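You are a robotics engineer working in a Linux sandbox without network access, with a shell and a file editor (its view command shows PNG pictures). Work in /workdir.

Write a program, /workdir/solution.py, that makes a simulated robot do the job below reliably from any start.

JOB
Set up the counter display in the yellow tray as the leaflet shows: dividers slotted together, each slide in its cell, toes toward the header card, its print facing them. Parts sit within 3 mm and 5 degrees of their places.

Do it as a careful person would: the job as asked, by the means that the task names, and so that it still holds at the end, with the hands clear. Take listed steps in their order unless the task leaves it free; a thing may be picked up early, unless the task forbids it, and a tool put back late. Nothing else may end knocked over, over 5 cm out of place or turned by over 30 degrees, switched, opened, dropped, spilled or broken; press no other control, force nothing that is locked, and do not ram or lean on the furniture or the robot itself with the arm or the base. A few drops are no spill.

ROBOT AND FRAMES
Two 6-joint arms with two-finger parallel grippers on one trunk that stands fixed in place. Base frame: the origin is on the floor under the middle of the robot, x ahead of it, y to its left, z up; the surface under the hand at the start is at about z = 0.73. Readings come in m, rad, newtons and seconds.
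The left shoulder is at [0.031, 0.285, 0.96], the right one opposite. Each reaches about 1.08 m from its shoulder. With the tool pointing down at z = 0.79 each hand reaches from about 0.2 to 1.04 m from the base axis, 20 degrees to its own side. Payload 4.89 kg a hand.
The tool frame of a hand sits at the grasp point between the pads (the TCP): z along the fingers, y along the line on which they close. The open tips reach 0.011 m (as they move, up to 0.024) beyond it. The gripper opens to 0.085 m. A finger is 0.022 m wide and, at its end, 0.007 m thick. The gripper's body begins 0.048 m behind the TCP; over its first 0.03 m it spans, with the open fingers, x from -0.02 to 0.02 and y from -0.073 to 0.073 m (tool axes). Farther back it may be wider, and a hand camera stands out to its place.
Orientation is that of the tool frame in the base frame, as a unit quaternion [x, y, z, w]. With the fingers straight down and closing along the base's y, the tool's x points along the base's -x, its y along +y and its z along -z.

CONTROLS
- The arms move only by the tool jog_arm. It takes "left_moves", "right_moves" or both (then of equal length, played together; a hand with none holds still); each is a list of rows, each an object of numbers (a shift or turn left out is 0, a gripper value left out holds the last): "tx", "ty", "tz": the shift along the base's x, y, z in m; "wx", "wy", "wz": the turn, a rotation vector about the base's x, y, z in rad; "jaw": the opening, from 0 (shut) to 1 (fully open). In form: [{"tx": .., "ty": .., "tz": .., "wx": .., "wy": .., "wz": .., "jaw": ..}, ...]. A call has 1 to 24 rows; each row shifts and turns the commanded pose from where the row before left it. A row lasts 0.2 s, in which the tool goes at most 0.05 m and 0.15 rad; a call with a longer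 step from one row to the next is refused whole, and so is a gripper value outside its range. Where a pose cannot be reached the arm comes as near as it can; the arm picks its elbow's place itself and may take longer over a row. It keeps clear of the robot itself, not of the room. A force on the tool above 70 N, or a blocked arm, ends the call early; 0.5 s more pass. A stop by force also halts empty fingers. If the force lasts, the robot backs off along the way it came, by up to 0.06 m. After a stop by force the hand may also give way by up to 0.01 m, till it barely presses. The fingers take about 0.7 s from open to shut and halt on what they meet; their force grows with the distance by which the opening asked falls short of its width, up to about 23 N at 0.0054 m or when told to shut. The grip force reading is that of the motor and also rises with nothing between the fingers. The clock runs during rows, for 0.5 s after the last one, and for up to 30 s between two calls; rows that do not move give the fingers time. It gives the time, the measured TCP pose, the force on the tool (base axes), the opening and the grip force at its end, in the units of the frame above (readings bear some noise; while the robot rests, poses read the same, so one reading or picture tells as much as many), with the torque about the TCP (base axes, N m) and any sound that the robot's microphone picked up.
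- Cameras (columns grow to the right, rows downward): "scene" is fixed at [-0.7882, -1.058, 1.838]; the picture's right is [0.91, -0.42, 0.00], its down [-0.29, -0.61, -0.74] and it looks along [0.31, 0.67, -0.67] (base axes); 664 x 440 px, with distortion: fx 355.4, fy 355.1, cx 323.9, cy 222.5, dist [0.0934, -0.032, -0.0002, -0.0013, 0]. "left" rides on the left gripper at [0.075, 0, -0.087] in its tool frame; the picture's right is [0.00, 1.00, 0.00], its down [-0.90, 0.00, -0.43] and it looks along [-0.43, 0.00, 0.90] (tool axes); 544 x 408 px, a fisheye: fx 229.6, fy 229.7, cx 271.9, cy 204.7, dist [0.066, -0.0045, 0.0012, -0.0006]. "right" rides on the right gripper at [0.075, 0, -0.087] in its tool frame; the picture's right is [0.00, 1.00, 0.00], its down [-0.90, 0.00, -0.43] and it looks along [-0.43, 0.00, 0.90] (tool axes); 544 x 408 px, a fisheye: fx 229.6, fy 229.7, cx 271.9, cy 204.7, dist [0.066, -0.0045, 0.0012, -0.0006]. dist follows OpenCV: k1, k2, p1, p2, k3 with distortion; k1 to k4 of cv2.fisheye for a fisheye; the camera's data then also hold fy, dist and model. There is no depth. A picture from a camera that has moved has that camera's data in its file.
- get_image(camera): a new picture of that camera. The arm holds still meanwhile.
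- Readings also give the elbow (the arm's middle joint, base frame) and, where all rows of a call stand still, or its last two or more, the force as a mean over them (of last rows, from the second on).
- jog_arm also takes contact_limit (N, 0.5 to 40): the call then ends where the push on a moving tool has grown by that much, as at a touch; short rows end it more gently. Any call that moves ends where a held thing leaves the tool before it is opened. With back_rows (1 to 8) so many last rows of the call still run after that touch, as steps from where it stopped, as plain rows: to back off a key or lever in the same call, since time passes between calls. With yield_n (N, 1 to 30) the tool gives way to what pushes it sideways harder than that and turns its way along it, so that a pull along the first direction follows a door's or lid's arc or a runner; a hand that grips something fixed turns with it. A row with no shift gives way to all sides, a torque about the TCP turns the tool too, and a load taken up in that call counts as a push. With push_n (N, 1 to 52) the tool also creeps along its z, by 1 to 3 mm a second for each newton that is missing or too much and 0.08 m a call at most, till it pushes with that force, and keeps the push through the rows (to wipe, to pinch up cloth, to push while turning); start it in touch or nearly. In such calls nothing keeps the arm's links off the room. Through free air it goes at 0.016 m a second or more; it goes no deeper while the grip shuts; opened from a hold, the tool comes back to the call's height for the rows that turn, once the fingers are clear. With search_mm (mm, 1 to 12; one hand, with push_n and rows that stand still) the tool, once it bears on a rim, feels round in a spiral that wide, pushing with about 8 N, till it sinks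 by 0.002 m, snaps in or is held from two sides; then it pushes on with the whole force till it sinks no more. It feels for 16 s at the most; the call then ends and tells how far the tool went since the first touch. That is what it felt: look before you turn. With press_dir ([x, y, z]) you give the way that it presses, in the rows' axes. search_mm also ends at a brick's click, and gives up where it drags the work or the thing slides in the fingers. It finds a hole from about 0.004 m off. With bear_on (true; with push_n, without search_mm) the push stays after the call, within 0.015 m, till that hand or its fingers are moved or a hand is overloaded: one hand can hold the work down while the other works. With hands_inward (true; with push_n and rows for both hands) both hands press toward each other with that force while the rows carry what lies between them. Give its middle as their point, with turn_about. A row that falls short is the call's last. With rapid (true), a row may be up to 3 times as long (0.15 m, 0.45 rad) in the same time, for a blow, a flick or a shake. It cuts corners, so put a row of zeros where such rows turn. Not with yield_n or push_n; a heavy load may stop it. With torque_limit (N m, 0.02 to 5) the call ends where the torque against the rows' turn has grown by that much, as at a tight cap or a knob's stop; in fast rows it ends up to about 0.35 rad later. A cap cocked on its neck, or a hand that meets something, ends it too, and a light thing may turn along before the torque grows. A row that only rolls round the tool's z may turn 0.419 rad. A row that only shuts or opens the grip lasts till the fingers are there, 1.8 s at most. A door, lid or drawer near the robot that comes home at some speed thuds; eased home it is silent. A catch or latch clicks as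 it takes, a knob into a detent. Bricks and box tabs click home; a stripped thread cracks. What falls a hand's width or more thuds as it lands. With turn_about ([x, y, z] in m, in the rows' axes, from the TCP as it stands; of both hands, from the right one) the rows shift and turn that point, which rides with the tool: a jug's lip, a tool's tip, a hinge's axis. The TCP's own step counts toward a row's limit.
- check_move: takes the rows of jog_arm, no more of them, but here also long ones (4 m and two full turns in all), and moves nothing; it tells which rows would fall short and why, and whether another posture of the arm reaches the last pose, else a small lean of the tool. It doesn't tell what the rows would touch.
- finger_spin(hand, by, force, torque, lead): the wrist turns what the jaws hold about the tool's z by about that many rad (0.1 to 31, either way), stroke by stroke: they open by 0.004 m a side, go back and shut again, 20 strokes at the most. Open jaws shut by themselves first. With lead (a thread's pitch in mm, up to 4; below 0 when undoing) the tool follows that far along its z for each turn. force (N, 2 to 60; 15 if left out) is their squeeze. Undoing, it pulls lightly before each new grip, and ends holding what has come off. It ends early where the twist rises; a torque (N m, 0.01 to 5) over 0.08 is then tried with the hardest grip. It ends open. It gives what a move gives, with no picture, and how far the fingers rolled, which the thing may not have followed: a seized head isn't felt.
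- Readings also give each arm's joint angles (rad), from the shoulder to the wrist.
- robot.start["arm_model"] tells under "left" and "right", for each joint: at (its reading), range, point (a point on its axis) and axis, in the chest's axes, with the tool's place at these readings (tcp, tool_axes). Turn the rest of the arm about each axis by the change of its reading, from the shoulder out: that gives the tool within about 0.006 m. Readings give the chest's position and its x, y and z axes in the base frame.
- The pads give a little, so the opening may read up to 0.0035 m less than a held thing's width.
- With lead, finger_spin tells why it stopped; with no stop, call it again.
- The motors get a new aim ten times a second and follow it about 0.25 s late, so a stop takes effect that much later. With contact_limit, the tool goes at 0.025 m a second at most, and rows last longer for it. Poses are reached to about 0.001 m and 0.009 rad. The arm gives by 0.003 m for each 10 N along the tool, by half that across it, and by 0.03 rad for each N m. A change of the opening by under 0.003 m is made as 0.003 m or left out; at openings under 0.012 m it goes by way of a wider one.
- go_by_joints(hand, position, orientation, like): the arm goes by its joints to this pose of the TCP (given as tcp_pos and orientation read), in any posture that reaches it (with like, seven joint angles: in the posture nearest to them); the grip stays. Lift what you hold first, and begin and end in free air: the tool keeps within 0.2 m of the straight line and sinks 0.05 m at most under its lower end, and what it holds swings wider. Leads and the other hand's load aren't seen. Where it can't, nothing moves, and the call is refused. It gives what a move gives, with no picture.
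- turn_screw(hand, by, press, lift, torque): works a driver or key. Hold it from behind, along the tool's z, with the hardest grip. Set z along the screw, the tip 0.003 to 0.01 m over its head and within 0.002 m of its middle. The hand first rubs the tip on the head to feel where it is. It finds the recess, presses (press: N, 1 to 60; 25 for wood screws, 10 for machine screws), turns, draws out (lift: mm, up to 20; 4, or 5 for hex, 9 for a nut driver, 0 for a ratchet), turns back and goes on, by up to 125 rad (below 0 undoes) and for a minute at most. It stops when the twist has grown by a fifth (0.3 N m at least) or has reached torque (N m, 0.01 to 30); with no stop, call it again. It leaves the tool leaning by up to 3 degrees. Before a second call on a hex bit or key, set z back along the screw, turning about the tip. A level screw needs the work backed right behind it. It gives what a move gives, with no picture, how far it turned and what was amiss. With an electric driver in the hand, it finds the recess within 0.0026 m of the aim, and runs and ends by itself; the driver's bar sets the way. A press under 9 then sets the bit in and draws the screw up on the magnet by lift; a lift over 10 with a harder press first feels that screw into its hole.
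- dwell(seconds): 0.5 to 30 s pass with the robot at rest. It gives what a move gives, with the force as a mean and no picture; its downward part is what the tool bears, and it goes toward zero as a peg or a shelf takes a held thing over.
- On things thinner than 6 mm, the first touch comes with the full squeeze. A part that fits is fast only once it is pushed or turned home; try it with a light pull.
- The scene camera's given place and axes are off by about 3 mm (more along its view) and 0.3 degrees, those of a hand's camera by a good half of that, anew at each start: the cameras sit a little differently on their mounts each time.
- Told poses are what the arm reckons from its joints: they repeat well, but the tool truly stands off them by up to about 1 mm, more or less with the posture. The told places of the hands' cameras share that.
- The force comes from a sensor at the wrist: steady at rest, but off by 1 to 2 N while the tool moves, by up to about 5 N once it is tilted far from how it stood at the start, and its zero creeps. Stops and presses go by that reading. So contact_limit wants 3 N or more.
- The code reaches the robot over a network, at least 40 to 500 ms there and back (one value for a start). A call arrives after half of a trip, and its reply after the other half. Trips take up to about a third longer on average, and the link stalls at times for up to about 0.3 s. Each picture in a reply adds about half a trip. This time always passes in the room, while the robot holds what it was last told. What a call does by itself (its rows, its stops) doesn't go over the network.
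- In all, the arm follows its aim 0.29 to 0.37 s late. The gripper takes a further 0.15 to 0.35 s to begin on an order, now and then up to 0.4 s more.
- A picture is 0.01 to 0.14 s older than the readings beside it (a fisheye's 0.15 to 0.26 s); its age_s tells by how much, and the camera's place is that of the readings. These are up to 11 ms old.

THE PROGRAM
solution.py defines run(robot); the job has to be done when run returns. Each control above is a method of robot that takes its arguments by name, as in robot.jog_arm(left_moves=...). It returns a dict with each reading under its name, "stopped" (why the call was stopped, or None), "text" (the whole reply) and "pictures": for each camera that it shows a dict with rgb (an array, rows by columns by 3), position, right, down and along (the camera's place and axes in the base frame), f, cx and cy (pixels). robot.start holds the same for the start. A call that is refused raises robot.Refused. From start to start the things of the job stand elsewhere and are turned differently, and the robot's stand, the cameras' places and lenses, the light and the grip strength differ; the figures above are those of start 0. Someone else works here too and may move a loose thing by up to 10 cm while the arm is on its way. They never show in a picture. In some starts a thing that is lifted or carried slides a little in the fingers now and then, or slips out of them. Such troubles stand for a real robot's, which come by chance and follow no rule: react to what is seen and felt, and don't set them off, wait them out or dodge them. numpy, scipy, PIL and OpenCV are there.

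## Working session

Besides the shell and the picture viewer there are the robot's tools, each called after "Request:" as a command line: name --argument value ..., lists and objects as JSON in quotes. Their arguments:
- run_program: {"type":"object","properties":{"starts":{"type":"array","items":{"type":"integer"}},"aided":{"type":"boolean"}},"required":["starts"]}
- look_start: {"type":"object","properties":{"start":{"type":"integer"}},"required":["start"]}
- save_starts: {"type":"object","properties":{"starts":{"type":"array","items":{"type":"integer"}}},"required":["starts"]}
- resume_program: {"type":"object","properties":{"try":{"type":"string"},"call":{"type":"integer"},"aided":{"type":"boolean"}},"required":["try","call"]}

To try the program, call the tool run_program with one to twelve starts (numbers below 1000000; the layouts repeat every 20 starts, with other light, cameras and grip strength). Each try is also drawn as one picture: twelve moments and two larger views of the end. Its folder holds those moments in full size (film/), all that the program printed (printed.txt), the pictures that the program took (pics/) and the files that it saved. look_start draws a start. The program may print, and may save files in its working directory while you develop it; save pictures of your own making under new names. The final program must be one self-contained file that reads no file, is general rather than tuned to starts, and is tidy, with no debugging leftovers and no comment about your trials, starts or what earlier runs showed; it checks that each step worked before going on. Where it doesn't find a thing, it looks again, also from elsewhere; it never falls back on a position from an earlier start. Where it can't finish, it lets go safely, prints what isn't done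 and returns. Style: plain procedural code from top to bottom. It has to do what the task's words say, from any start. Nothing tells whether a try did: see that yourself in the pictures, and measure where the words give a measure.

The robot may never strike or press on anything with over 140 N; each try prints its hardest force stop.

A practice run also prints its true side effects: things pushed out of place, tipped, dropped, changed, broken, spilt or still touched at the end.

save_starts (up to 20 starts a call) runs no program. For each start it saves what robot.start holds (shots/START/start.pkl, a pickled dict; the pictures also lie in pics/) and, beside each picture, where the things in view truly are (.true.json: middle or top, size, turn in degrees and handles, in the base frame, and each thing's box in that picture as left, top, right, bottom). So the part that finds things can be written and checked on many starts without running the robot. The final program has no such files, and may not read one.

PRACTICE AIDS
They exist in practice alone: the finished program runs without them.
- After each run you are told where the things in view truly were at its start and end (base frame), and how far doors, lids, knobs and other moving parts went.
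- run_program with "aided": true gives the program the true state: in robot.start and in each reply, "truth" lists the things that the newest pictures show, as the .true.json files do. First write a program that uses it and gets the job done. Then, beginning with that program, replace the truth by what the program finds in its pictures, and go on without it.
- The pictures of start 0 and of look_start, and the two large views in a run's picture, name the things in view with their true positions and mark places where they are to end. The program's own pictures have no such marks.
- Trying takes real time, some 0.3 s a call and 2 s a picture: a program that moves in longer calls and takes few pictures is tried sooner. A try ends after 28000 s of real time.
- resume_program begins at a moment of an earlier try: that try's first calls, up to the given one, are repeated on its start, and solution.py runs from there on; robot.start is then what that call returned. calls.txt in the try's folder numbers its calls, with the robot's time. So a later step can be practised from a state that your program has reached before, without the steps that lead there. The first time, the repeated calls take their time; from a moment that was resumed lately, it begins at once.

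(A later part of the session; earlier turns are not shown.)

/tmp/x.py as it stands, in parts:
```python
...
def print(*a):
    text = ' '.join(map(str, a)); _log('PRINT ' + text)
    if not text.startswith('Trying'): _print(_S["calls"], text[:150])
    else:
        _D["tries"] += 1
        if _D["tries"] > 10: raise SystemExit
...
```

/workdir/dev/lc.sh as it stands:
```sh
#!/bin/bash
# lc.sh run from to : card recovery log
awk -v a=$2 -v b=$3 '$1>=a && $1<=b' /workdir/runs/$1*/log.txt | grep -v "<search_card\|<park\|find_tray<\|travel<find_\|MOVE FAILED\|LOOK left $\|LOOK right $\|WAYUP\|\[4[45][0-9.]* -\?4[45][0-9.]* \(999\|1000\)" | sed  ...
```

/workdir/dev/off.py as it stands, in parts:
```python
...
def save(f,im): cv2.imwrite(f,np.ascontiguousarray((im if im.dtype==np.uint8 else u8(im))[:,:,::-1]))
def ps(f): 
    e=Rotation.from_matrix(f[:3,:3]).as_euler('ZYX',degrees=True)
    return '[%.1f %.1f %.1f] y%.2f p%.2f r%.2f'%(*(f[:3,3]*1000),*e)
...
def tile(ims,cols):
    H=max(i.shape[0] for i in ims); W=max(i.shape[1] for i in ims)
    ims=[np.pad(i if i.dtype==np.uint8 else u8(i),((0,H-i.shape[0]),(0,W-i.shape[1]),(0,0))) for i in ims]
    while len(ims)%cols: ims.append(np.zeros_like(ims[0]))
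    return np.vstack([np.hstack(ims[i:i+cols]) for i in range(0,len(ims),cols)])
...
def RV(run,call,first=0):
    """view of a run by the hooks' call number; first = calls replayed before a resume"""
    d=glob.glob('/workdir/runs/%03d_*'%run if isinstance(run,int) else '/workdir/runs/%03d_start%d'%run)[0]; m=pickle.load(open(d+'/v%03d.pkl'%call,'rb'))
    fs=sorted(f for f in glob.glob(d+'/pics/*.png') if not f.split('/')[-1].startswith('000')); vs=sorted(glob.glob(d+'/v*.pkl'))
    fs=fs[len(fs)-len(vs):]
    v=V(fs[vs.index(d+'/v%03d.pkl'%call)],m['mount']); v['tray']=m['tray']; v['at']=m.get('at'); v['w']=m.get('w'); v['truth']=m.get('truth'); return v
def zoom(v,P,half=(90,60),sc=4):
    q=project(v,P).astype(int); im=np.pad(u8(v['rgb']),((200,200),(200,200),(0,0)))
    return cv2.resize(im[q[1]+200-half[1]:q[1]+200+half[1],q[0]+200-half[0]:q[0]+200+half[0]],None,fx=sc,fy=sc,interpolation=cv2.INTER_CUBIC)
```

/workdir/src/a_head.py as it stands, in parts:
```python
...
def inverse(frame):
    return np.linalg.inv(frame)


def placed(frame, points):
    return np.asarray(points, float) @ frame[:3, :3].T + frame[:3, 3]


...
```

Request:
run_program --starts '[500,501,503,506,508,509,511,514,516,517]' --aided true

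```text
start 500: the program ran to its end; ended at 1893 s after 748 calls; force stops 0; side effects: none; picture: runs/038_start500/film.png
truly, at the start (base frame, m): display tray middle [0.579, 0.034, 0.756], turned -88.0 degrees; three-slot divider middle [0.572, 0.358, 0.755], turned 18.0 degrees; one-slot divider middle [0.56, 0.394, 0.755], turned 18.0 degrees; one-slot divider middle [0.583, 0.322, 0.755], turned 18.0 degrees; one-slot divider middle [0.595, 0.286, 0.755], turned 18.0 degrees; header card middle [0.549, 0.427, 0.805], turned 18.0 degrees; blue slide middle [0.677, -0.242, 0.752], turned -93.0 degrees; blue slide middle [0.483, -0.337, 0.752], turned -92.0 degrees; pink slide middle [0.65, -0.419, 0.752], turned -90.0 degrees; pink slide middle [0.486, -0.161, 0.752], turned -85.0 degrees; orange slide middle [0.473, -0.417, 0.752], turned -86.0 degrees; orange slide middle [0.67, -0.158, 0.752], turned -87.0 degrees; green slide middle [0.494, -0.244, 0.752], turned -88.0 degrees; green slide middle [0.672, -0.324, 0.752], turned -84.0 degrees; card stand middle [0.572, 0.358, 0.741], turned -72.0 degrees; leaflet middle [0.896, -0.149, 0.863], turned -81.0 degrees
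truly, at the end (base frame, m): display tray middle [0.595, 0.026, 0.756], turned -80.0 degrees; three-slot divider middle [0.593, 0.024, 0.751], turned -80.0 degrees; one-slot divider middle [0.582, 0.091, 0.751], turned 10.0 degrees; one-slot divider middle [0.593, 0.025, 0.751], turned 10.0 degrees; one-slot divider middle [0.604, -0.042, 0.751], turned 9.0 degrees; header card middle [0.742, 0.049, 0.801], turned -81.0 degrees; blue slide middle [0.649, 0.137, 0.756], turned -80.0 degrees; blue slide middle [0.661, 0.071, 0.756], turned -81.0 degrees; pink slide middle [0.671, 0.005, 0.756], turned -81.0 degrees; pink slide middle [0.683, -0.064, 0.756], turned -81.0 degrees; orange slide middle [0.506, 0.113, 0.756], turned -80.0 degrees; orange slide middle [0.517, 0.045, 0.756], turned -82.0 degrees; green slide middle [0.527, -0.022, 0.756], turned -81.0 degrees; green slide middle [0.539, -0.086, 0.756], turned -82.0 degrees; yellow sole layer middle [0.505, 0.594, 0.745], turned -90.0 degrees; card stand middle [0.571, 0.359, 0.741], turned -72.0 degrees
748 END real 2707 s, sim 1892 s, calls 748, looks 159

start 501: the program ran to its end; ended at 925 s after 390 calls; force stops 0; side effects: none; picture: runs/038_start501/film.png
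truly, at the start (base frame, m): display tray middle [0.672, 0.055, 0.756], turned -91.0 degrees; three-slot divider middle [0.757, 0.321, 0.755], turned -5.0 degrees; one-slot divider middle [0.76, 0.359, 0.755], turned -5.0 degrees; one-slot divider middle [0.753, 0.283, 0.755], turned -5.0 degrees; one-slot divider middle [0.75, 0.245, 0.755], turned -5.0 degrees; header card middle [0.763, 0.393, 0.805], turned -5.0 degrees; blue slide middle [0.805, -0.243, 0.752], turned -95.0 degrees; blue slide middle [0.577, -0.318, 0.752], turned -93.0 degrees; pink slide middle [0.898, -0.375, 0.752], turned -82.0 degrees; pink slide middle [0.575, -0.16, 0.752], turned -83.0 degrees; orange slide middle [0.571, -0.393, 0.752], turned -92.0 degrees; orange slide middle [0.794, -0.156, 0.752], turned -97.0 degrees; green slide middle [0.6, -0.242, 0.752], turned -93.0 degrees; green slide middle [0.728, -0.328, 0.752], turned -92.0 degrees; card stand middle [0.757, 0.321, 0.741], turned -95.0 degrees; orange sole layer middle [0.785, 0.594, 0.745], turned -90.0 degrees
truly, at the end (base frame, m): display tray middle [0.672, 0.055, 0.756], turned -91.0 degrees; three-slot divider middle [0.704, 0.278, 0.756], turned -5.0 degrees; one-slot divider middle [0.76, 0.359, 0.755], turned -5.0 degrees; one-slot divider middle [0.709, 0.273, 0.753], turned -5.0 degrees; one-slot divider middle [0.75, 0.245, 0.755], turned -5.0 degrees; header card middle [0.763, 0.392, 0.805], turned -5.0 degrees; blue slide middle [0.805, -0.243, 0.752], turned -95.0 degrees; blue slide middle [0.577, -0.318, 0.752], turned -93.0 degrees; pink slide middle [0.898, -0.375, 0.752], turned -82.0 degrees; pink slide middle [0.575, -0.16, 0.752], turned -83.0 degrees; orange slide middle [0.571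, -0.393, 0.752], turned -92.0 degrees; orange slide middle [0.794, -0.156, 0.752], turned -97.0 degrees; green slide middle [0.6, -0.242, 0.752], turned -93.0 degrees; green slide middle [0.728, -0.328, 0.752], turned -92.0 degrees; card stand middle [0.756, 0.321, 0.741], turned -95.0 degrees; orange sole layer middle [0.785, 0.594, 0.745], turned -90.0 degrees
390 END real 1453 s, sim 925 s, calls 390, looks 168
GAVE UP

start 503: the program ran to its end; ended at 2039 s after 780 calls; force stops 0; side effects: none; picture: runs/038_start503/film.png
truly, at the start (base frame, m): display tray middle [0.673, -0.068, 0.756], turned -89.0 degrees; three-slot divider middle [0.811, 0.217, 0.755], turned 14.0 degrees; one-slot divider middle [0.802, 0.253, 0.755], turned 14.0 degrees; one-slot divider middle [0.82, 0.18, 0.755], turned 14.0 degrees; one-slot divider middle [0.829, 0.143, 0.755], turned 14.0 degrees; header card middle [0.794, 0.287, 0.805], turned 14.0 degrees; blue slide middle [0.786, -0.336, 0.752], turned -85.0 degrees; blue slide middle [0.588, -0.421, 0.752], turned -96.0 degrees; pink slide middle [0.838, -0.524, 0.752], turned -90.0 degrees; pink slide middle [0.599, -0.263, 0.752], turned -84.0 degrees; orange slide middle [0.574, -0.516, 0.752], turned -95.0 degrees; orange slide middle [0.769, -0.256, 0.752], turned -93.0 degrees; green slide middle [0.609, -0.342, 0.752], turned -88.0 degrees; green slide middle [0.805, -0.416, 0.752], turned -86.0 degrees; card stand middle [0.811, 0.217, 0.741], turned -76.0 degrees
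truly, at the end (base frame, m): display tray middle [0.761, -0.049, 0.756], turned -88.0 degrees; three-slot divider middle [0.758, -0.049, 0.751], turned 92.0 degrees; one-slot divider middle [0.756, 0.019, 0.751], turned 2.0 degrees; one-slot divider middle [0.758, -0.049, 0.751], turned 2.0 degrees; one-slot divider middle [0.761, -0.116, 0.751], turned 2.0 degrees; header card middle [0.908, -0.042, 0.801], turned -88.0 degrees; blue slide middle [0.832, 0.056, 0.756], turned -88.0 degrees; blue slide middle [0.834, -0.004, 0.756], turned -94.0 degrees; pink slide middle [0.833, -0.079, 0.756], turned -88.0 degrees; pink slide middle [0.835, -0.145, 0.756], turned -90.0 degrees; orange slide middle [0.682, 0.048, 0.756], turned -89.0 degrees; orange slide middle [0.684, -0.019, 0.756], turned -88.0 degrees; green slide middle [0.688, -0.084, 0.756], turned -89.0 degrees; green slide middle [0.69, -0.152, 0.756], turned -90.0 degrees; leaflet middle [1.03, -0.225, 0.863], turned -91.0 degrees; yellow sole layer middle [0.605, 0.494, 0.745], turned -90.0 degrees
780 END real 2920 s, sim 2038 s, calls 780, looks 186
GAVE UP

start 506: the program ran to its end; ended at 1632 s after 649 calls; force stops 0; side effects: none; picture: runs/038_start506/film.png
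truly, at the start (base frame, m): display tray middle [0.773, 0.041, 0.756], turned -85.0 degrees; three-slot divider middle [0.762, 0.364, 0.755], turned -7.0 degrees; one-slot divider middle [0.767, 0.402, 0.755], turned -7.0 degrees; one-slot divider middle [0.757, 0.326, 0.755], turned -7.0 degrees; one-slot divider middle [0.752, 0.289, 0.755], turned -7.0 degrees; header card middle [0.771, 0.436, 0.805], turned -7.0 degrees; blue slide middle [0.857, -0.247, 0.752], turned -84.0 degrees; blue slide middle [0.684, -0.322, 0.752], turned -84.0 degrees; pink slide middle [0.915, -0.448, 0.752], turned 83.0 degrees; pink slide middle [0.696, -0.157, 0.752], turned -87.0 degrees; orange slide middle [0.696, -0.408, 0.752], turned -85.0 degrees; orange slide middle [0.87, -0.158, 0.752], turned -87.0 degrees; green slide middle [0.696, -0.234, 0.752], turned -88.0 degrees; green slide middle [0.858, -0.347, 0.752], turned -90.0 degrees; card stand middle [0.762, 0.364, 0.741], turned -97.0 degrees; yellow sole layer middle [0.705, 0.594, 0.745], turned -90.0 degrees
truly, at the end (base frame, m): display tray middle [0.77, 0.05, 0.756], turned -88.0 degrees; three-slot divider middle [0.768, 0.049, 0.751], turned 92.0 degrees; one-slot divider middle [0.766, 0.117, 0.751], turned -178.0 degrees; one-slot divider middle [0.768, 0.049, 0.751], turned 2.0 degrees; one-slot divider middle [0.77, -0.018, 0.751], turned 2.0 degrees; header card middle [0.919, 0.053, 0.801], turned -88.0 degrees; blue slide middle [0.839, 0.153, 0.756], turned -89.0 degrees; blue slide middle [0.84, 0.085, 0.756], turned -90.0 degrees; pink slide middle [0.843, 0.019, 0.756], turned -88.0 degrees; pink slide middle [0.844, -0.047, 0.756], turned -89.0 degrees; orange slide middle [0.693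, 0.149, 0.756], turned -88.0 degrees; orange slide middle [0.694, 0.082, 0.756], turned -89.0 degrees; green slide middle [0.696, 0.014, 0.756], turned -90.0 degrees; green slide middle [0.698, -0.053, 0.756], turned -90.0 degrees; yellow sole layer middle [0.705, 0.594, 0.745], turned -90.0 degrees; card stand middle [0.762, 0.362, 0.741], turned -97.0 degrees
649 END real 2285 s, sim 1632 s, calls 649, looks 139

start 508: the program ran to its end; ended at 1542 s after 590 calls; force stops 0; side effects: show header is still touched; picture: runs/038_start508/film.png
truly, at the start (base frame, m): display tray middle [0.74, -0.013, 0.756], turned -92.0 degrees; three-slot divider middle [0.863, 0.279, 0.755], turned -15.0 degrees; one-slot divider middle [0.873, 0.316, 0.755], turned -15.0 degrees; one-slot divider middle [0.853, 0.243, 0.755], turned -15.0 degrees; one-slot divider middle [0.843, 0.206, 0.755], turned -15.0 degrees; header card middle [0.882, 0.35, 0.805], turned -15.0 degrees; blue slide middle [0.817, -0.289, 0.752], turned -86.0 degrees; blue slide middle [0.624, -0.373, 0.752], turned -91.0 degrees; pink slide middle [0.941, -0.466, 0.752], turned -85.0 degrees; pink slide middle [0.637, -0.216, 0.752], turned -89.0 degrees; orange slide middle [0.691, -0.49, 0.752], turned 120.0 degrees; orange slide middle [0.794, -0.202, 0.752], turned -89.0 degrees; green slide middle [0.648, -0.291, 0.752], turned -91.0 degrees; green slide middle [0.804, -0.366, 0.752], turned -94.0 degrees
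truly, at the end (base frame, m): display tray middle [0.739, -0.011, 0.756], turned -91.0 degrees; three-slot divider middle [0.737, -0.011, 0.751], turned 89.0 degrees; one-slot divider middle [0.738, 0.055, 0.751], turned 179.0 degrees; one-slot divider middle [0.736, -0.011, 0.751], turned -1.0 degrees; one-slot divider middle [0.735, -0.078, 0.751], turned 179.0 degrees; header card middle [0.901, 0.353, 1.003], turned 0.0 degrees; blue slide middle [0.814, 0.088, 0.756], turned -91.0 degrees; blue slide middle [0.812, 0.021, 0.756], turned -92.0 degrees; pink slide middle [0.81, -0.047, 0.756], turned -90.0 degrees; pink slide middle [0.809, -0.113, 0.756], turned -93.0 degrees; orange slide middle [0.668, 0.091, 0.756], turned -92.0 degrees; orange slide middle [0.666, 0.024, 0.756], turned -93.0 degrees; green slide middle [0.664, -0.043, 0.756], turned -91.0 degrees; green slide middle [0.662, -0.108, 0.756], turned -93.0 degrees; card stand middle [0.87, 0.299, 0.741], turned -106.0 degrees; orange sole layer middle [0.835, 0.544, 0.745], turned -90.0 degrees
590 END real 2129 s, sim 1541 s, calls 590, looks 124
GAVE UP

start 509: the program ran to its end; ended at 815 s after 377 calls; force stops 0; side effects: none; picture: runs/038_start509/film.png
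truly, at the start (base frame, m): display tray middle [0.705, -0.006, 0.756], turned -93.0 degrees; three-slot divider middle [0.768, 0.305, 0.755], turned -12.0 degrees; one-slot divider middle [0.776, 0.342, 0.755], turned -12.0 degrees; one-slot divider middle [0.76, 0.268, 0.755], turned -12.0 degrees; one-slot divider middle [0.752, 0.231, 0.755], turned -12.0 degrees; header card middle [0.783, 0.376, 0.805], turned -12.0 degrees; blue slide middle [0.777, -0.29, 0.752], turned -97.0 degrees; blue slide middle [0.639, -0.385, 0.752], turned -77.0 degrees; pink slide middle [0.778, -0.503, 0.752], turned 86.0 degrees; pink slide middle [0.615, -0.203, 0.752], turned -90.0 degrees; orange slide middle [0.571, -0.487, 0.752], turned 106.0 degrees; orange slide middle [0.77, -0.208, 0.752], turned -87.0 degrees; green slide middle [0.621, -0.298, 0.752], turned -89.0 degrees; green slide middle [0.891, -0.413, 0.752], turned 102.0 degrees; card stand middle [0.768, 0.305, 0.741], turned -102.0 degrees
truly, at the end (base frame, m): display tray middle [0.705, -0.006, 0.756], turned -93.0 degrees; three-slot divider middle [0.761, 0.27, 0.769], turned -12.0 degrees; one-slot divider middle [0.776, 0.343, 0.755], turned -12.0 degrees; one-slot divider middle [0.76, 0.268, 0.755], turned -12.0 degrees; one-slot divider middle [0.753, 0.232, 0.755], turned -12.0 degrees; header card middle [0.783, 0.376, 0.805], turned -12.0 degrees; blue slide middle [0.777, -0.29, 0.752], turned -97.0 degrees; blue slide middle [0.639, -0.385, 0.752], turned -77.0 degrees; pink slide middle [0.778, -0.503, 0.752], turned 86.0 degrees; pink slide middle [0.615, -0.203, 0.752], turned -90.0 degrees; orange slide middle [0.571, -0.487, 0.752], turned 106.0 degrees; orange slide middle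 [0.77, -0.208, 0.752], turned -87.0 degrees; green slide middle [0.621, -0.298, 0.752], turned -89.0 degrees; green slide middle [0.891, -0.413, 0.752], turned 102.0 degrees; card stand middle [0.768, 0.306, 0.741], turned -102.0 degrees; orange sole layer middle [0.785, 0.544, 0.745], turned -90.0 degrees
377 END real 1261 s, sim 815 s, calls 377, looks 174
GAVE UP

start 511: the program ran to its end; ended at 857 s after 383 calls; force stops 0; side effects: none; picture: runs/038_start511/film.png
truly, at the start (base frame, m): display tray middle [0.624, -0.012, 0.756], turned -89.0 degrees; three-slot divider middle [0.733, 0.276, 0.755], turned 17.0 degrees; one-slot divider middle [0.722, 0.313, 0.755], turned 17.0 degrees; one-slot divider middle [0.744, 0.24, 0.755], turned 17.0 degrees; one-slot divider middle [0.755, 0.204, 0.755], turned 17.0 degrees; header card middle [0.712, 0.346, 0.805], turned 17.0 degrees; blue slide middle [0.713, -0.299, 0.752], turned -95.0 degrees; blue slide middle [0.556, -0.386, 0.752], turned -88.0 degrees; pink slide middle [0.749, -0.469, 0.752], turned -90.0 degrees; pink slide middle [0.509, -0.208, 0.752], turned 83.0 degrees; orange slide middle [0.577, -0.473, 0.752], turned -86.0 degrees; orange slide middle [0.681, -0.206, 0.752], turned -84.0 degrees; green slide middle [0.557, -0.287, 0.752], turned -89.0 degrees; green slide middle [0.716, -0.383, 0.752], turned -86.0 degrees; card stand middle [0.733, 0.276, 0.741], turned -73.0 degrees; leaflet middle [0.955, -0.147, 0.863], turned -99.0 degrees
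truly, at the end (base frame, m): display tray middle [0.624, -0.012, 0.756], turned -89.0 degrees; three-slot divider middle [0.712, 0.201, 0.765], turned 17.0 degrees; one-slot divider middle [0.722, 0.313, 0.755], turned 17.0 degrees; one-slot divider middle [0.744, 0.24, 0.755], turned 17.0 degrees; one-slot divider middle [0.755, 0.203, 0.755], turned 17.0 degrees; header card middle [0.712, 0.346, 0.805], turned 17.0 degrees; blue slide middle [0.713, -0.299, 0.752], turned -95.0 degrees; blue slide middle [0.556, -0.386, 0.752], turned -88.0 degrees; pink slide middle [0.749, -0.469, 0.752], turned -90.0 degrees; pink slide middle [0.509, -0.208, 0.752], turned 83.0 degrees; orange slide middle [0.577, -0.473, 0.752], turned -86.0 degrees; orange slide middle [0.681, -0.206, 0.752], turned -84.0 degrees; green slide middle [0.557, -0.287, 0.752], turned -89.0 degrees; green slide middle [0.716, -0.383, 0.752], turned -86.0 degrees; card stand middle [0.733, 0.276, 0.741], turned -73.0 degrees; orange sole layer middle [0.735, 0.544, 0.745], turned -90.0 degrees
383 END real 1392 s, sim 856 s, calls 383, looks 172
GAVE UP

start 514: the program ran to its end; ended at 3425 s after 1086 calls; force stops 0; side effects: none; picture: runs/038_start514/film.png
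truly, at the start (base frame, m): display tray middle [0.687, 0.132, 0.756], turned -88.0 degrees; three-slot divider middle [0.683, 0.425, 0.755], turned 3.0 degrees; one-slot divider middle [0.681, 0.463, 0.755], turned 3.0 degrees; one-slot divider middle [0.685, 0.387, 0.755], turned 3.0 degrees; one-slot divider middle [0.687, 0.349, 0.755], turned 3.0 degrees; header card middle [0.679, 0.498, 0.805], turned 3.0 degrees; blue slide middle [0.776, -0.145, 0.752], turned -93.0 degrees; blue slide middle [0.615, -0.236, 0.752], turned 93.0 degrees; pink slide middle [0.775, -0.323, 0.752], turned -73.0 degrees; pink slide middle [0.6, -0.058, 0.752], turned -88.0 degrees; orange slide middle [0.599, -0.334, 0.752], turned -96.0 degrees; orange slide middle [0.765, -0.064, 0.752], turned -88.0 degrees; green slide middle [0.588, -0.134, 0.752], turned -93.0 degrees; green slide middle [0.772, -0.223, 0.752], turned -86.0 degrees; card stand middle [0.683, 0.425, 0.741], turned -87.0 degrees; yellow sole layer middle [0.605, 0.694, 0.745], turned -90.0 degrees
truly, at the end (base frame, m): display tray middle [0.677, 0.135, 0.756], turned -88.0 degrees; three-slot divider middle [0.675, 0.135, 0.751], turned 92.0 degrees; one-slot divider middle [0.672, 0.202, 0.751], turned 3.0 degrees; one-slot divider middle [0.674, 0.135, 0.751], turned 2.0 degrees; one-slot divider middle [0.677, 0.068, 0.751], turned 2.0 degrees; header card middle [0.666, 0.175, 0.78], turned 9.0 degrees; blue slide middle [0.745, 0.238, 0.756], turned -87.0 degrees; pink slide middle [0.751, 0.105, 0.756], turned -88.0 degrees; pink slide middle [0.753, 0.038, 0.756], turned -88.0 degrees; orange slide middle [0.6, 0.232, 0.756], turned -88.0 degrees; orange slide middle [0.602, 0.165, 0.756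], turned -88.0 degrees; green slide middle [0.605, 0.098, 0.756], turned -88.0 degrees; green slide middle [0.607, 0.033, 0.756], turned -89.0 degrees; card stand middle [0.683, 0.425, 0.741], turned -87.0 degrees; leaflet middle [1.014, -0.084, 0.863], turned -106.0 degrees
1086 END real 5188 s, sim 3425 s, calls 1086, looks 304
GAVE UP

start 516: the program ran to its end; ended at 889 s after 392 calls; force stops 0; side effects: none; picture: runs/038_start516/film.png
truly, at the start (base frame, m): display tray middle [0.758, 0.082, 0.756], turned -92.0 degrees; three-slot divider middle [0.725, 0.372, 0.755], turned 15.0 degrees; one-slot divider middle [0.715, 0.409, 0.755], turned 15.0 degrees; one-slot divider middle [0.735, 0.336, 0.755], turned 15.0 degrees; one-slot divider middle [0.745, 0.299, 0.755], turned 15.0 degrees; header card middle [0.706, 0.443, 0.805], turned 15.0 degrees; blue slide middle [0.913, -0.189, 0.752], turned -84.0 degrees; blue slide middle [0.651, -0.272, 0.752], turned -75.0 degrees; pink slide middle [0.806, -0.361, 0.752], turned -89.0 degrees; pink slide middle [0.65, -0.108, 0.752], turned -88.0 degrees; orange slide middle [0.625, -0.374, 0.752], turned -102.0 degrees; orange slide middle [0.827, -0.106, 0.752], turned -89.0 degrees; green slide middle [0.631, -0.181, 0.752], turned 89.0 degrees; green slide middle [0.813, -0.282, 0.752], turned -82.0 degrees; card stand middle [0.725, 0.372, 0.741], turned -75.0 degrees
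truly, at the end (base frame, m): display tray middle [0.719, 0.081, 0.756], turned -92.0 degrees; three-slot divider middle [0.727, 0.304, 0.765], turned 15.0 degrees; one-slot divider middle [0.715, 0.409, 0.755], turned 15.0 degrees; one-slot divider middle [0.735, 0.336, 0.755], turned 15.0 degrees; one-slot divider middle [0.745, 0.298, 0.755], turned 15.0 degrees; header card middle [0.706, 0.443, 0.805], turned 15.0 degrees; blue slide middle [0.913, -0.189, 0.752], turned -84.0 degrees; blue slide middle [0.651, -0.272, 0.752], turned -75.0 degrees; pink slide middle [0.806, -0.361, 0.752], turned -89.0 degrees; pink slide middle [0.65, -0.108, 0.752], turned -88.0 degrees; orange slide middle [0.625, -0.374, 0.752], turned -102.0 degrees; orange slide middle [0.827, -0.106, 0.752], turned -89.0 degrees; green slide middle [0.631, -0.181, 0.752], turned 89.0 degrees; green slide middle [0.813, -0.282, 0.752], turned -82.0 degrees; card stand middle [0.725, 0.373, 0.741], turned -75.0 degrees; orange sole layer middle [0.835, 0.644, 0.745], turned -90.0 degrees
392 END real 1285 s, sim 889 s, calls 392, looks 174
GAVE UP

start 517: the program ran to its end; ended at 1006 s after 362 calls; force stops 1, the hardest at 70 N; side effects: show rib1 is still touched; picture: runs/038_start517/film.png
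truly, at the start (base frame, m): display tray middle [0.84, 0.006, 0.756], turned -89.0 degrees; three-slot divider middle [0.77, 0.31, 0.755], turned -18.0 degrees; one-slot divider middle [0.781, 0.346, 0.755], turned -18.0 degrees; one-slot divider middle [0.758, 0.274, 0.755], turned -18.0 degrees; one-slot divider middle [0.747, 0.238, 0.755], turned -18.0 degrees; header card middle [0.792, 0.38, 0.805], turned -18.0 degrees; blue slide middle [0.92, -0.295, 0.752], turned -92.0 degrees; blue slide middle [0.717, -0.379, 0.752], turned -93.0 degrees; pink slide middle [0.966, -0.482, 0.752], turned -91.0 degrees; pink slide middle [0.701, -0.203, 0.752], turned -92.0 degrees; orange slide middle [0.72, -0.464, 0.752], turned -91.0 degrees; orange slide middle [0.934, -0.217, 0.752], turned -88.0 degrees; green slide middle [0.7, -0.296, 0.752], turned -95.0 degrees; green slide middle [0.892, -0.375, 0.752], turned -91.0 degrees; card stand middle [0.77, 0.31, 0.741], turned -108.0 degrees
truly, at the end (base frame, m): display tray middle [0.762, -0.019, 0.756], turned -89.0 degrees; three-slot divider middle [0.76, -0.018, 0.751], turned -89.0 degrees; one-slot divider middle [0.782, 0.348, 0.755], turned -17.0 degrees; one-slot divider middle [0.732, -0.003, 0.883], turned 1.0 degrees; one-slot divider middle [0.761, -0.086, 0.751], turned -179.0 degrees; header card middle [0.791, 0.379, 0.805], turned -17.0 degrees; blue slide middle [0.92, -0.295, 0.752], turned -92.0 degrees; blue slide middle [0.717, -0.379, 0.752], turned -93.0 degrees; pink slide middle [0.966, -0.482, 0.752], turned -91.0 degrees; pink slide middle [0.701, -0.203, 0.752], turned -92.0 degrees; orange slide middle [0.72, -0.464, 0.752], turned -91.0 degrees; orange slide middle [0.934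, -0.217, 0.752], turned -88.0 degrees; green slide middle [0.7, -0.296, 0.752], turned -95.0 degrees; green slide middle [0.892, -0.375, 0.752], turned -91.0 degrees; leaflet middle [1.135, -0.025, 0.863], turned -85.0 degrees; card stand middle [0.77, 0.312, 0.741], turned -107.0 degrees
362 END real 1488 s, sim 1006 s, calls 362, looks 87
GAVE UP
```

```bash
cd /workdir; python3 dev/dropsum.py 038 | cut -c1-330
```

```text
038_start500
  32 cross at 161 | z4 p-0 r96 sh0.76 | pass | ok 120s
  101 long at 135 | z3 p-0 r95 sh0.91 | pass | ok 120s
  168 long at 253 | z24 p-0 r89 sh0.93 | pass | ok 117s
  232 long at 227 | z24 p-0 r89 sh0.95 | pass | ok 118s
  484 header at 91 | z38 p2 r63 sh0.97 | 507:tray is not where it was.; slide slide slide | ok 158s
  549 header at 173 | z36 p2 r65 sh0.97 | 572:tray is not where it was.; slide slide slide slide slide slide slide slide | ok 250s
  665 header at 215 | z35 p1 r83 sh0.97 | 689:tray is not where it was.; slide pass | ok 187s
038_start501
  32 cross at 213 | z38 p0 r29 sh0.61 | 68:fallen card was not found.; 103:fallen card was not found.; 126:something else came up with card.; 180:fallen card was not found.; 215:fallen card was not found.; 250:fallen card was not found.; 285:fallen card was not found.; 320:fallen card was not found.; 355:fallen card was not foun
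038_start503
  32 cross at 237 | z35 p-0 r51 sh0.74 | pass | ok 123s
  100 long at 206 | z25 p0 r88 sh0.99 | pass | ok 114s
  167 long at 179 | z39 p-0 r-1 sh0.92 |  | ok 53s
  215 long at 179 | z24 p5 r86 sh0.99 | pass | ok 113s
  499 header at 124 | z50 p-3 r89 sh0.98 | pass | ok 144s
  548 header at 149 | z50 p-3 r88 sh0.99 | slide pass | ok 163s
  608 header at 199 | z40 p0 r77 sh0.99 | 631:tray is not where it was.; | ok 98s
038_start506
  41 cross at 131 | z3 p0 r96 sh0.77 | pass | ok 121s
  112 long at 4 | z41 p-1 r89 sh0.99 | pass | ok 110s
  179 long at 7 | z43 p0 r88 sh0.95 | pass | ok 109s
  246 long at 169 | z3 p0 r87 sh0.91 | pass | ok 118s
  472 header at 156 | z43 p-5 r64 sh0.97 | pass | ok 127s
  516 header at 179 | z44 p-4 r80 sh0.94 | 540:tray is not where it was.; slide slide pass | ok 193s
  590 header at 145 | z47 p-2 r53 sh0.97 |  | ok 71s
038_start508
  32 cross at 149 | z4 p-0 r88 sh0.73 | pass | ok 124s
  103 long at 165 | z4 p0 r97 sh0.87 | pass | ok 123s
  170 long at 57 | z50 p-3 r91 sh0.99 | pass | ok 112s
  237 long at 172 | z4 p0 r98 sh0.87 | pass | ok 122s
  495 header at 281 | z24 p0 r91 sh0.98 | pass | ok 148s
038_start509
  36 cross at 238 |  | 71:fallen card was not found.; 105:fallen card was not found.; 139:fallen card was not found.; 173:fallen card was not found.; 207:fallen card was not found.; 241:fallen card was not found.; 275:fallen card was not found.; 309:fallen card was not found.; 343:fallen card was not found.; 377:fallen card was 
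038_start511
  32 cross at 195 |  | 68:fallen card was not found.; 103:fallen card was not found.; 138:fallen card was not found.; 173:fallen card was not found.; 208:fallen card was not found.; 243:fallen card was not found.; 278:fallen card was not found.; 313:fallen card was not found.; 348:fallen card was not found.; 383:fallen card was 
038_start514
  32 cross at 106 | z10 p0 r59 sh0.69 | pass | ok 183s
  122 long at 198 | z38 p1 r23 sh0.93 |  | ok 54s
  169 long at 183 | z24 p-0 r88 sh0.99 | pass | ok 111s
  234 long at 187 | z24 p0 r88 sh0.99 | pass | ok 110s
  453 header at 121 | z45 p0 r77 sh0.79 | pass | ok 137s
  500 header at 51 | z50 p0 r90 sh0.97 | 562:card could not be freed.; 622:card could not be freed.; 680:card could not be freed.; 738:card could not be freed.; 796:card could not be freed.; 854:card could not be freed.; 912:card could not be freed.; 970:card could not be freed.; 1028:card could not be freed.; 1086:card could no
038_start516
  41 cross at 174 |  | 77:fallen card was not found.; 112:fallen card was not found.; 147:fallen card was not found.; 182:fallen card was not found.; 217:fallen card was not found.; 252:fallen card was not found.; 287:fallen card was not found.; 322:fallen card was not found.; 357:fallen card was not found.; 392:fallen card was 
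038_start517
  41 cross at 49 | z7 p-0 r86 sh0.99 | 63:left fingers did not get hold.; 84:left fingers did not get hold.; 105:left fingers did not get hold.; 126:left fingers did not get hold.; 147:left fingers did not get hold.; pass | ok 393s
  219 long at 94 | z42 p0 r92 sh0.96 | pass | ok 119s
  285 long at 272 | z14 p-0 r144 sh0.95 | 308:left hand did not get to its place; 314:left hand did not get to its place; 320:left hand did not get to its place; 326:left hand did not get to its place; 332:left hand did not get to its place; 338:left hand did not get to its place; 344:left hand did not get to its place; 350:left
```

```bash
cd /workdir; cat > /tmp/a.py <<'EOF'
exec(open('dev/off.py').read())
import re
ims=[]
for st in (501,509,511,516):
    L=[int(l.split()[0]) for l in open('runs/038_start%d/log.txt'%st) if re.search(r' find_fallen_card<\w+: LOOK',l)][:5]
    vs=[RV((38,st),c) for c in L]
    T=[x for v in vs for x in v['truth'] if x['name'].startswith('three')][0]
    print(st,L,T['centre'],T['yaw'],T['tilt'],'spot',ps(vs[0]['w']['spot']), 'in stand',placed(inverse(vs[0]['w']['stand']),T['centre']))
    ims+=[zoom(v,np.array(T['centre']),(125,55),2) for v in vs[0::2]+[vs[3]]]
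save('/tmp/t.png',tile(ims,4))
EOF
python3 /tmp/a.py; for s in 501 509 511 516; do grep -h "CARD " runs/038_start$s/log.txt | head -3 | sed 's/.*CARD//'; done
```

```text
501 [39, 41, 43, 45, 47] [0.747, 0.287, 0.768] -5.0 29 spot [739.7 262.7 798.2] y-4.93 p0.01 r0.34 in stand [-0.0077 -0.0349  0.038 ]
509 [43, 45, 47, 49, 51] [0.761, 0.27, 0.769] -12.0 16 spot [751.5 234.5 797.5] y-11.82 p-0.24 r-0.09 in stand [ 0.0023 -0.0376  0.039 ]
511 [39, 41, 43, 45, 47] [0.712, 0.201, 0.765] 17.0 46 spot [695.6 175.5 797.8] y16.33 p0.31 r0.28 in stand [-0.0423 -0.0666  0.035 ]
516 [48, 50, 52, 54, 56] [0.727, 0.304, 0.765] 15.0 46 spot [722.3 260.8 797.8] y14.93 p-0.11 r-0.01 in stand [-0.0155 -0.0677  0.035 ]
 [748.0 286.8 767.4] y-5.0 p0.4 r28.3 sh0.54
 [748.1 286.7 767.8] y-5.1 p0.1 r28.6 sh0.59
 [748.2 286.8 767.6] y-5.1 p0.0 r29.3 sh0.56
 [745.5 276.7 752.0] y-11.9 p-0.0 r-2.1 sh-0.11
 [732.5 269.8 739.0] y-11.5 p-1.7 r131.3 sh0.50
 [759.4 272.2 768.4] y-11.9 p0.2 r17.5 sh0.54
 [712.5 200.8 766.0] y16.5 p-0.1 r47.5 sh0.57
 [713.3 201.4 764.6] y16.6 p0.2 r47.4 sh0.55
 [713.5 201.5 764.4] y16.6 p0.6 r48.0 sh0.47
 [726.2 304.0 766.5] y14.9 p-0.1 r46.5 sh0.51
 [726.9 304.5 765.2] y15.0 p0.0 r46.9 sh0.51
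 [726.8 304.5 764.4] y15.0 p-0.0 r47.6 sh0.49
```

View /tmp/t.png

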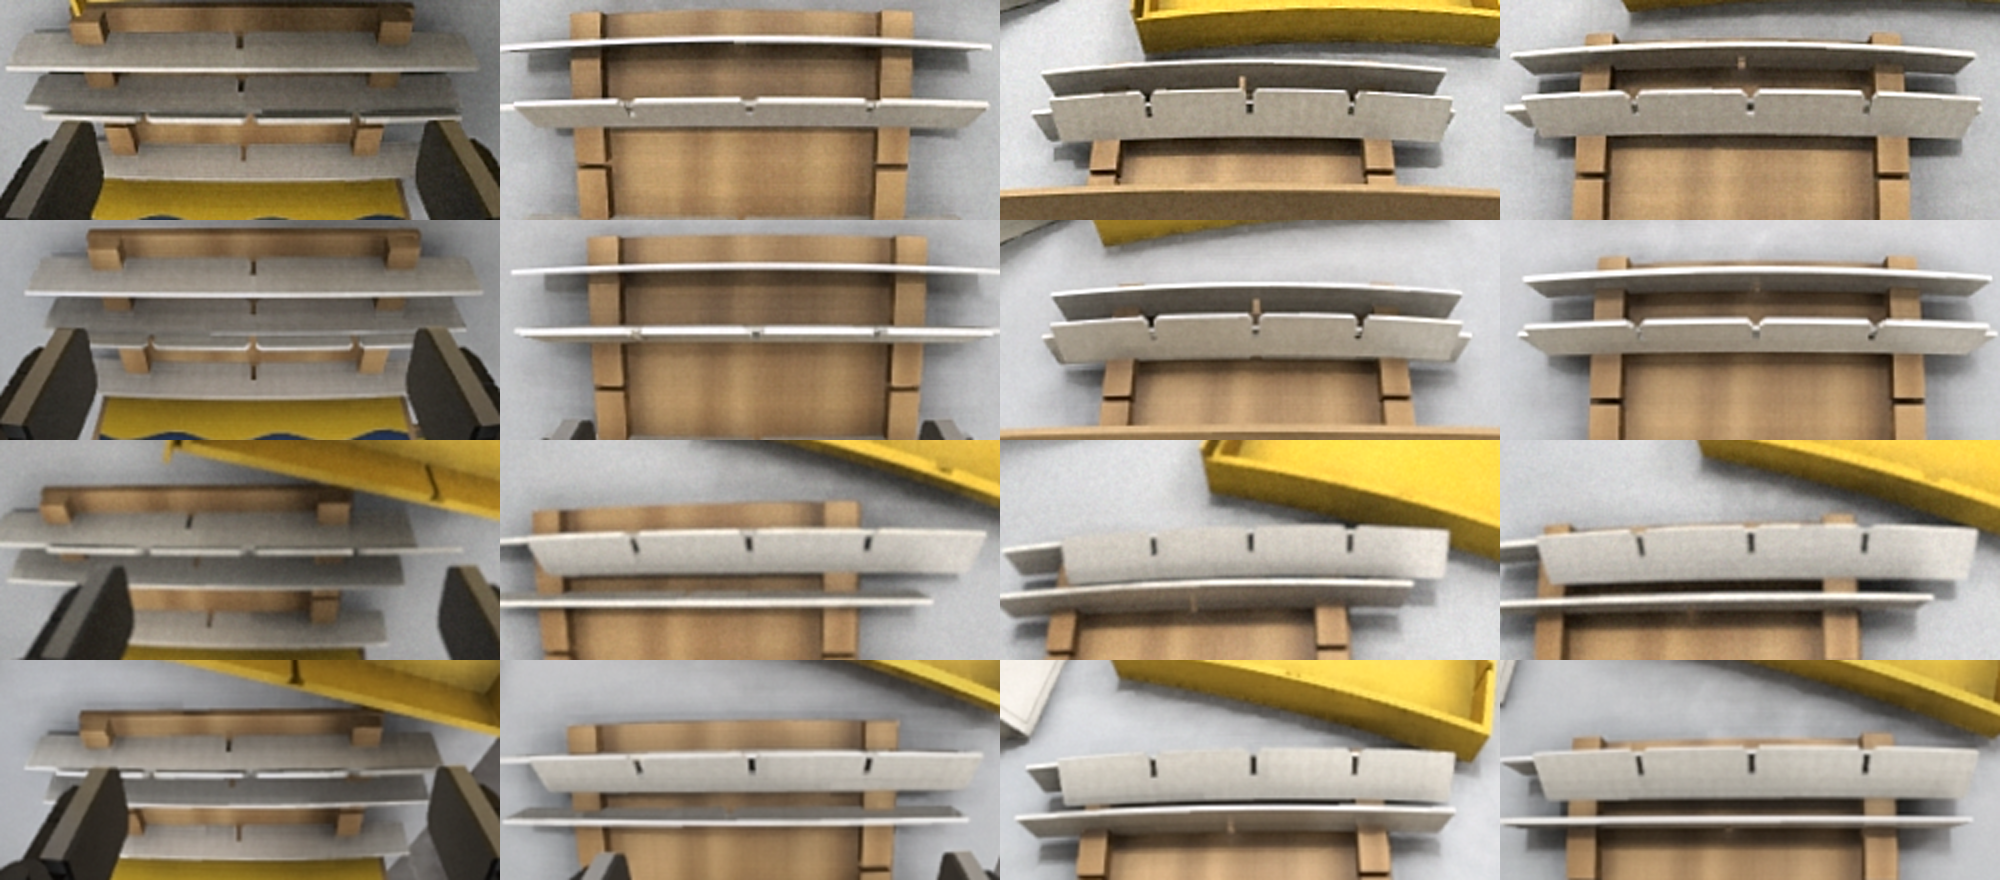

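```bash
cd /workdir; dev/lc.sh 038_start501 104 146 190 | cut -c1-190| grep -v "look_from\|travel<look" | head -24; echo; dev/lc.sh 038_start517 44 66 170 | cut -c1-170 | grep -v "look_from" | tail -9; dev/lc.sh 038_start517 160 175 170 | cut -c1-170 | grep -v "look_from" | head -12;  echo; dev/lc.sh 038_start517 296 316 190 | cut -c1-190 | grep -v "look_from"; grep "MOVE FAILED" runs/038_start517/log.txt | head -2 | cut -c1-260
```

```text
117  267 best_of: CARD [747.9 286.7 768.2] y-5.2 p-0.1 r28.5 sh0.54
117  267 best_of: CARD [748.0 286.8 767.8] y-5.1 p0.1 r28.8 sh0.61
117  267 best_of: CARD [748.1 286.9 767.4] y-5.1 p0.1 r30.0 sh0.56
118  277 travel: l [713.7 270.9 920.6] h-5.5 F[0.3, 0.9, 0.5] w22.9 g0.0 
119  282 reach_for_card: l [713.8 273.0 827.1] h-5.3 F[-0.7, 0.4, 0.4] w22.6 g0.0 
120  287 feel: l [713.9 280.8 792.5] h-5.0 F[-0.4, 0.4, 1.8] w22.6 g0.1 
121  289 grasp: l [713.9 280.8 792.9] h-5.0 F[-0.1, 1.0, 2.6] w5.9 g20.4 STOP row 3 the held thing left the tool
122  290 grasp: l [713.9 280.7 793.3] h-5.0 F[0.0, 0.8, 2.6] w5.9 g20.5 
123  293 lift_card: l [713.7 280.5 842.0] h-5.0 F[-0.9, 0.5, 1.0] w5.9 g20.8 
124  296 feel: l [713.9 280.2 806.3] h-5.0 F[-0.8, 0.0, 2.2] w5.9 g21.0 STOP row 12 force
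125  298 set_jaws: l [713.9 280.2 806.3] h-5.0 F[-0.4, 0.3, 1.3] w18.1 g0.0 
126  299 let_go: l [713.5 280.3 846.4] h-5.0 F[-0.3, 0.3, 0.2] w18.1 g0.0 
126  299 PRINT Trying again: something else came up with the card.
140  328 best_of: CARD [742.8 275.7 756.0] y-4.8 p0.1 r91.4 sh0.68
140  328 best_of: CARD [745.0 275.0 760.0] y-4.8 p-0.1 r84.0 sh0.71
140  328 best_of: CARD [744.7 275.4 759.5] y-4.8 r89.0 sh0.63
142  362 travel: l [614.7 278.1 920.2] h-94.8 F[0.0, 0.2, 1.2] w0.0 g15.5 
143  367 reach_for_card: l [614.7 278.0 819.0] h-94.8 F[0.2, 0.1, 1.1] w0.0 g15.1 
144  373 feel: l [614.7 278.1 777.2] h-94.8 F[-0.1, -0.4, 1.6] w0.0 g15.6 
146  382 draw_card_out: l [481.8 288.8 759.6] h-94.8 F[0.6, -0.4, 1.0] w0.0 g15.5 

 56  139 best_of: CARD [757.0 85.9 737.7] y-14.5 p0.1 r95.3 sh0.98
 57  148 travel: l [789.9 82.6 920.2] h-14.5 F[0.0, 0.0, 0.5] w45.1 g0.1 
 59  155 reach_for_card: l [789.9 83.4 793.1] h-14.5 F[0.2, -0.4, 0.3] w45.1 g0.1 
 60  160 feel: l [789.5 79.0 757.5] h-14.5 F[0.1, -1.0, 0.9] w45.1 g0.0 STOP row 21 force
 61  162 SOUND heard: thud
 61  162 grasp: l [789.9 79.2 760.3] h-14.5 F[-0.9, -0.5, 2.1] w0.0 g21.6 STOP row 1 the force on the tool passed its limit at 70 N (the readings are from after the 
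 62  163 grasp: l [790.0 79.2 760.4] h-14.5 F[-0.8, -0.8, 1.2] w0.0 g21.9 
 63  165 set_jaws: l [789.9 79.3 760.4] h-14.5 F[-0.3, -0.1, 0.9] w45.1 g0.0 
 63  165 PRINT Trying again: the left fingers did not get hold.
161  417 best_of: CARD [751.9 47.3 737.3] y-21.9 p-0.1 r84.9 sh0.98
161  417 best_of: CARD [752.0 47.2 736.5] y-21.9 r89.6 sh0.99
161  417 best_of: CARD [752.2 46.9 737.1] y-21.9 r95.2 sh0.98
162  427 travel: l [720.7 59.3 920.0] h-21.6 F[-0.3, 0.2, 0.4] w44.8 g0.1 
164  434 reach_for_card: l [721.1 59.0 792.6] h-21.7 F[-0.2, 0.4, 0.9] w44.8 g0.0 
165  439 feel: l [721.0 59.2 755.6] h-22.1 F[-0.4, 0.5, 1.0] w44.8 g0.3 STOP row 21 force
166  441 grasp: l [721.4 59.4 756.8] h-22.1 F[-0.3, 0.8, 2.8] w33.9 g26.9 
167  444 lift_card: l [720.6 59.5 817.8] h-22.1 F[0.2, 0.4, 0.1] w33.9 g26.5 
168  445 carry_over_tray: l [733.8 -0.1 817.8] h-22.1 F[-0.4, 1.0, 0.4] w33.9 g26.9 
169  447 pass_to_right: l [730.5 -12.7 836.2] h0.7 F[-0.5, 0.3, -0.3] w33.9 g27.3 
170  452 travel: r [793.5 -176.4 926.8] h100.8 F[2.1, -0.2, -0.1] w85.1 g0.0 
171  452 see_card: LOOK right three-s[0.765, -0.013, 0.814] y0 t90

300  777 find_fallen_card: LOOK left 
300  777 best_of: CARD [752.7 209.7 744.2] y-17.2 p-0.1 r143.6 sh0.95
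300  777 best_of: CARD [752.8 209.7 745.0] y-17.2 p-0.1 r143.4 sh0.92
300  777 best_of: CARD [753.3 209.8 745.7] y-17.2 p0.1 r143.2 sh0.89
301  788 travel: l [888.8 202.0 919.9] h-16.6 F[0.0, 0.5, 1.3] w17.6 g0.0 
303  795 reach_for_card: l [889.5 201.6 790.9] h-17.1 F[-0.3, 0.0, 1.4] w17.6 g0.0 
304  800 feel: l [884.0 182.1 761.7] h-17.4 F[-0.2, -0.1, 1.2] w17.6 g0.0 
305  802 grasp: l [884.0 182.0 762.2] h-17.4 F[0.0, -0.9, 3.0] w3.2 g22.1 
306  805 lift_card: l [883.9 182.5 828.7] h-17.6 F[0.0, -0.6, 0.5] w2.9 g22.1 
307  808 carry_over_tray: l [870.1 -33.1 829.2] h-17.6 F[-0.1, 0.0, 0.9] w2.9 g21.7 
308  810 pass_to_right: l [887.1 -18.9 834.6] h-3.6 F[0.1, 0.6, 0.7] w2.9 g21.9 
308  810 PRINT Trying again: the left hand did not get to its place (out of reach).
313  829 carry_over_tray: l [793.2 33.4 1079.8] h-0.0 F[-0.8, 0.5, 0.7] w2.9 g22.0 
314  832 pass_to_right: l [860.1 -0.7 913.1] h0.3 F[0.1, 0.3, 0.1] w2.9 g22.3 
314  832 PRINT Trying again: the left hand did not get to its place (out of reach).
308  810 MOVE FAILED left [887.1 -18.9 834.6] h-3.6 wanted [894.7 -15.3 836.0] h1.0 slack -0.024 time: 809.7 left_tcp_pos: [0.8871, -0.0189, 0.8346] left_orientation: [0.031, 0.996, -0.079, 0.003] left_contact_force: [0.1, 0.6, 0.7] left_torque: [-0.04, 0.02, 
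314  832 MOVE FAILED left [860.1 -0.7 913.1] h0.3 wanted [895.7 -18.0 836.0] h0.7 slack -0.026 time: 832.1 left_tcp_pos: [0.8601, -0.0007, 0.9131] left_orientation: [-0.003, 1.0, -0.001, 0.004] left_contact_force: [0.1, 0.3, 0.1] left_torque: [-0.05, -0.01, -0
```

```bash
cd /workdir; dev/lc.sh 038_start514 500 565 170 | cut -c1-170| grep -v "look_from\|travel<look\|find_fallen_card: LOOK left $" | awk '!/CARD/ || (n++%3==2)' | head -40; echo; grep -h "PRINT\|===" runs/038_start503/log.txt | tail -14 | cut -c1-120 | head -7
```

```text
500 1246 DROP header at 51 from the tray
501 1247 PRINT Trying again: dropped on purpose.
515 1275 best_of: CARD [687.7 179.3 780.5] y8.6 r90.2 sh0.97
517 1306 travel: l [687.5 180.0 920.3] h-81.4 F[-0.2, -0.1, 0.9] w0.0 g19.6 
518 1311 reach_for_card: l [687.0 179.9 838.1] h-81.4 F[-0.3, -0.7, 1.2] w0.0 g19.6 
519 1315 feel: l [687.7 180.0 805.1] h-81.4 F[0.0, -0.3, 2.1] w0.0 g16.0 STOP row 20 force
521 1322 draw_card_out: l [598.0 166.3 804.5] h-81.4 F[1.0, -0.1, 3.0] w0.0 g15.8 
522 1324 draw_card_out: l [597.7 166.1 843.3] h-81.4 F[0.3, -0.1, 0.6] w0.0 g19.7 
523 1328 travel: l [723.3 136.6 952.6] h1.9 F[0.6, -1.3, 0.9] w85.3 g0.1 
524 1328 see_tray: tray [683.3 135.9 730.0] y2.0 sh0.94
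534 1343 best_of: CARD [687.2 179.4 781.1] y8.6 p0.2 r90.6 sh0.99
536 1375 travel: l [686.9 179.6 920.0] h-81.1 F[-0.7, 0.0, 0.7] w0.0 g16.6 
537 1380 reach_for_card: l [686.9 179.3 838.4] h-81.1 F[-0.3, -0.8, 1.5] w0.0 g17.1 
538 1384 feel: l [686.9 179.5 805.1] h-81.6 F[-0.1, -0.2, 1.6] w0.0 g16.3 STOP row 20 force
540 1391 draw_card_out: l [597.3 166.2 804.4] h-81.6 F[0.1, -0.3, 3.2] w0.0 g16.7 
541 1393 draw_card_out: l [597.1 165.8 843.5] h-81.6 F[-0.8, 0.3, 0.2] w0.0 g17.5 
542 1397 travel: l [723.8 137.3 952.2] h2.1 F[0.5, -1.6, 1.0] w85.3 g0.0 
543 1397 look_at_tray: LOOK left one-slo[0.683, 0.069, 0.751] y2 t0
543 1397 see_tray: tray [683.2 135.9 730.0] y2.1 sh0.94
553 1412 best_of: CARD [686.2 179.1 780.8] y8.6 p0.1 r90.5 sh0.97
555 1444 travel: l [686.9 180.2 919.4] h-81.2 F[-0.1, 0.0, 0.7] w0.0 g20.6 
556 1448 reach_for_card: l [686.7 178.3 839.7] h-81.2 F[-0.7, -0.1, 1.0] w0.0 g21.2 
557 1453 feel: l [686.6 178.3 805.0] h-81.7 F[-0.1, -0.1, 1.3] w0.0 g16.4 STOP row 20 force
559 1460 draw_card_out: l [599.9 164.5 804.6] h-81.7 F[0.2, 1.1, 3.6] w0.0 g16.5 
560 1462 draw_card_out: l [599.3 164.7 844.0] h-81.7 F[-1.1, -1.1, 1.4] w0.0 g21.2 
561 1466 travel: l [724.2 136.8 952.4] h2.0 F[0.8, -1.4, 1.1] w85.3 g0.1 
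562 1466 see_tray: tray [682.9 135.8 730.0] y2.0 sh0.95
562 1466 PRINT Trying again: the card could not be freed.

685 1748 === 14 put_tray_back ()
685 1748 === 15 check_display ()
690 1762 PRINT Trying again: the blue right slide is not seen in its place.
699 1790 PRINT Trying again: the blue right slide is not seen in its place.
708 1817 PRINT Trying again: the blue right slide is not seen in its place.
717 1845 PRINT Trying again: the blue right slide is not seen in its place.
726 1873 PRINT Trying again: the blue right slide is not seen in its place.
```

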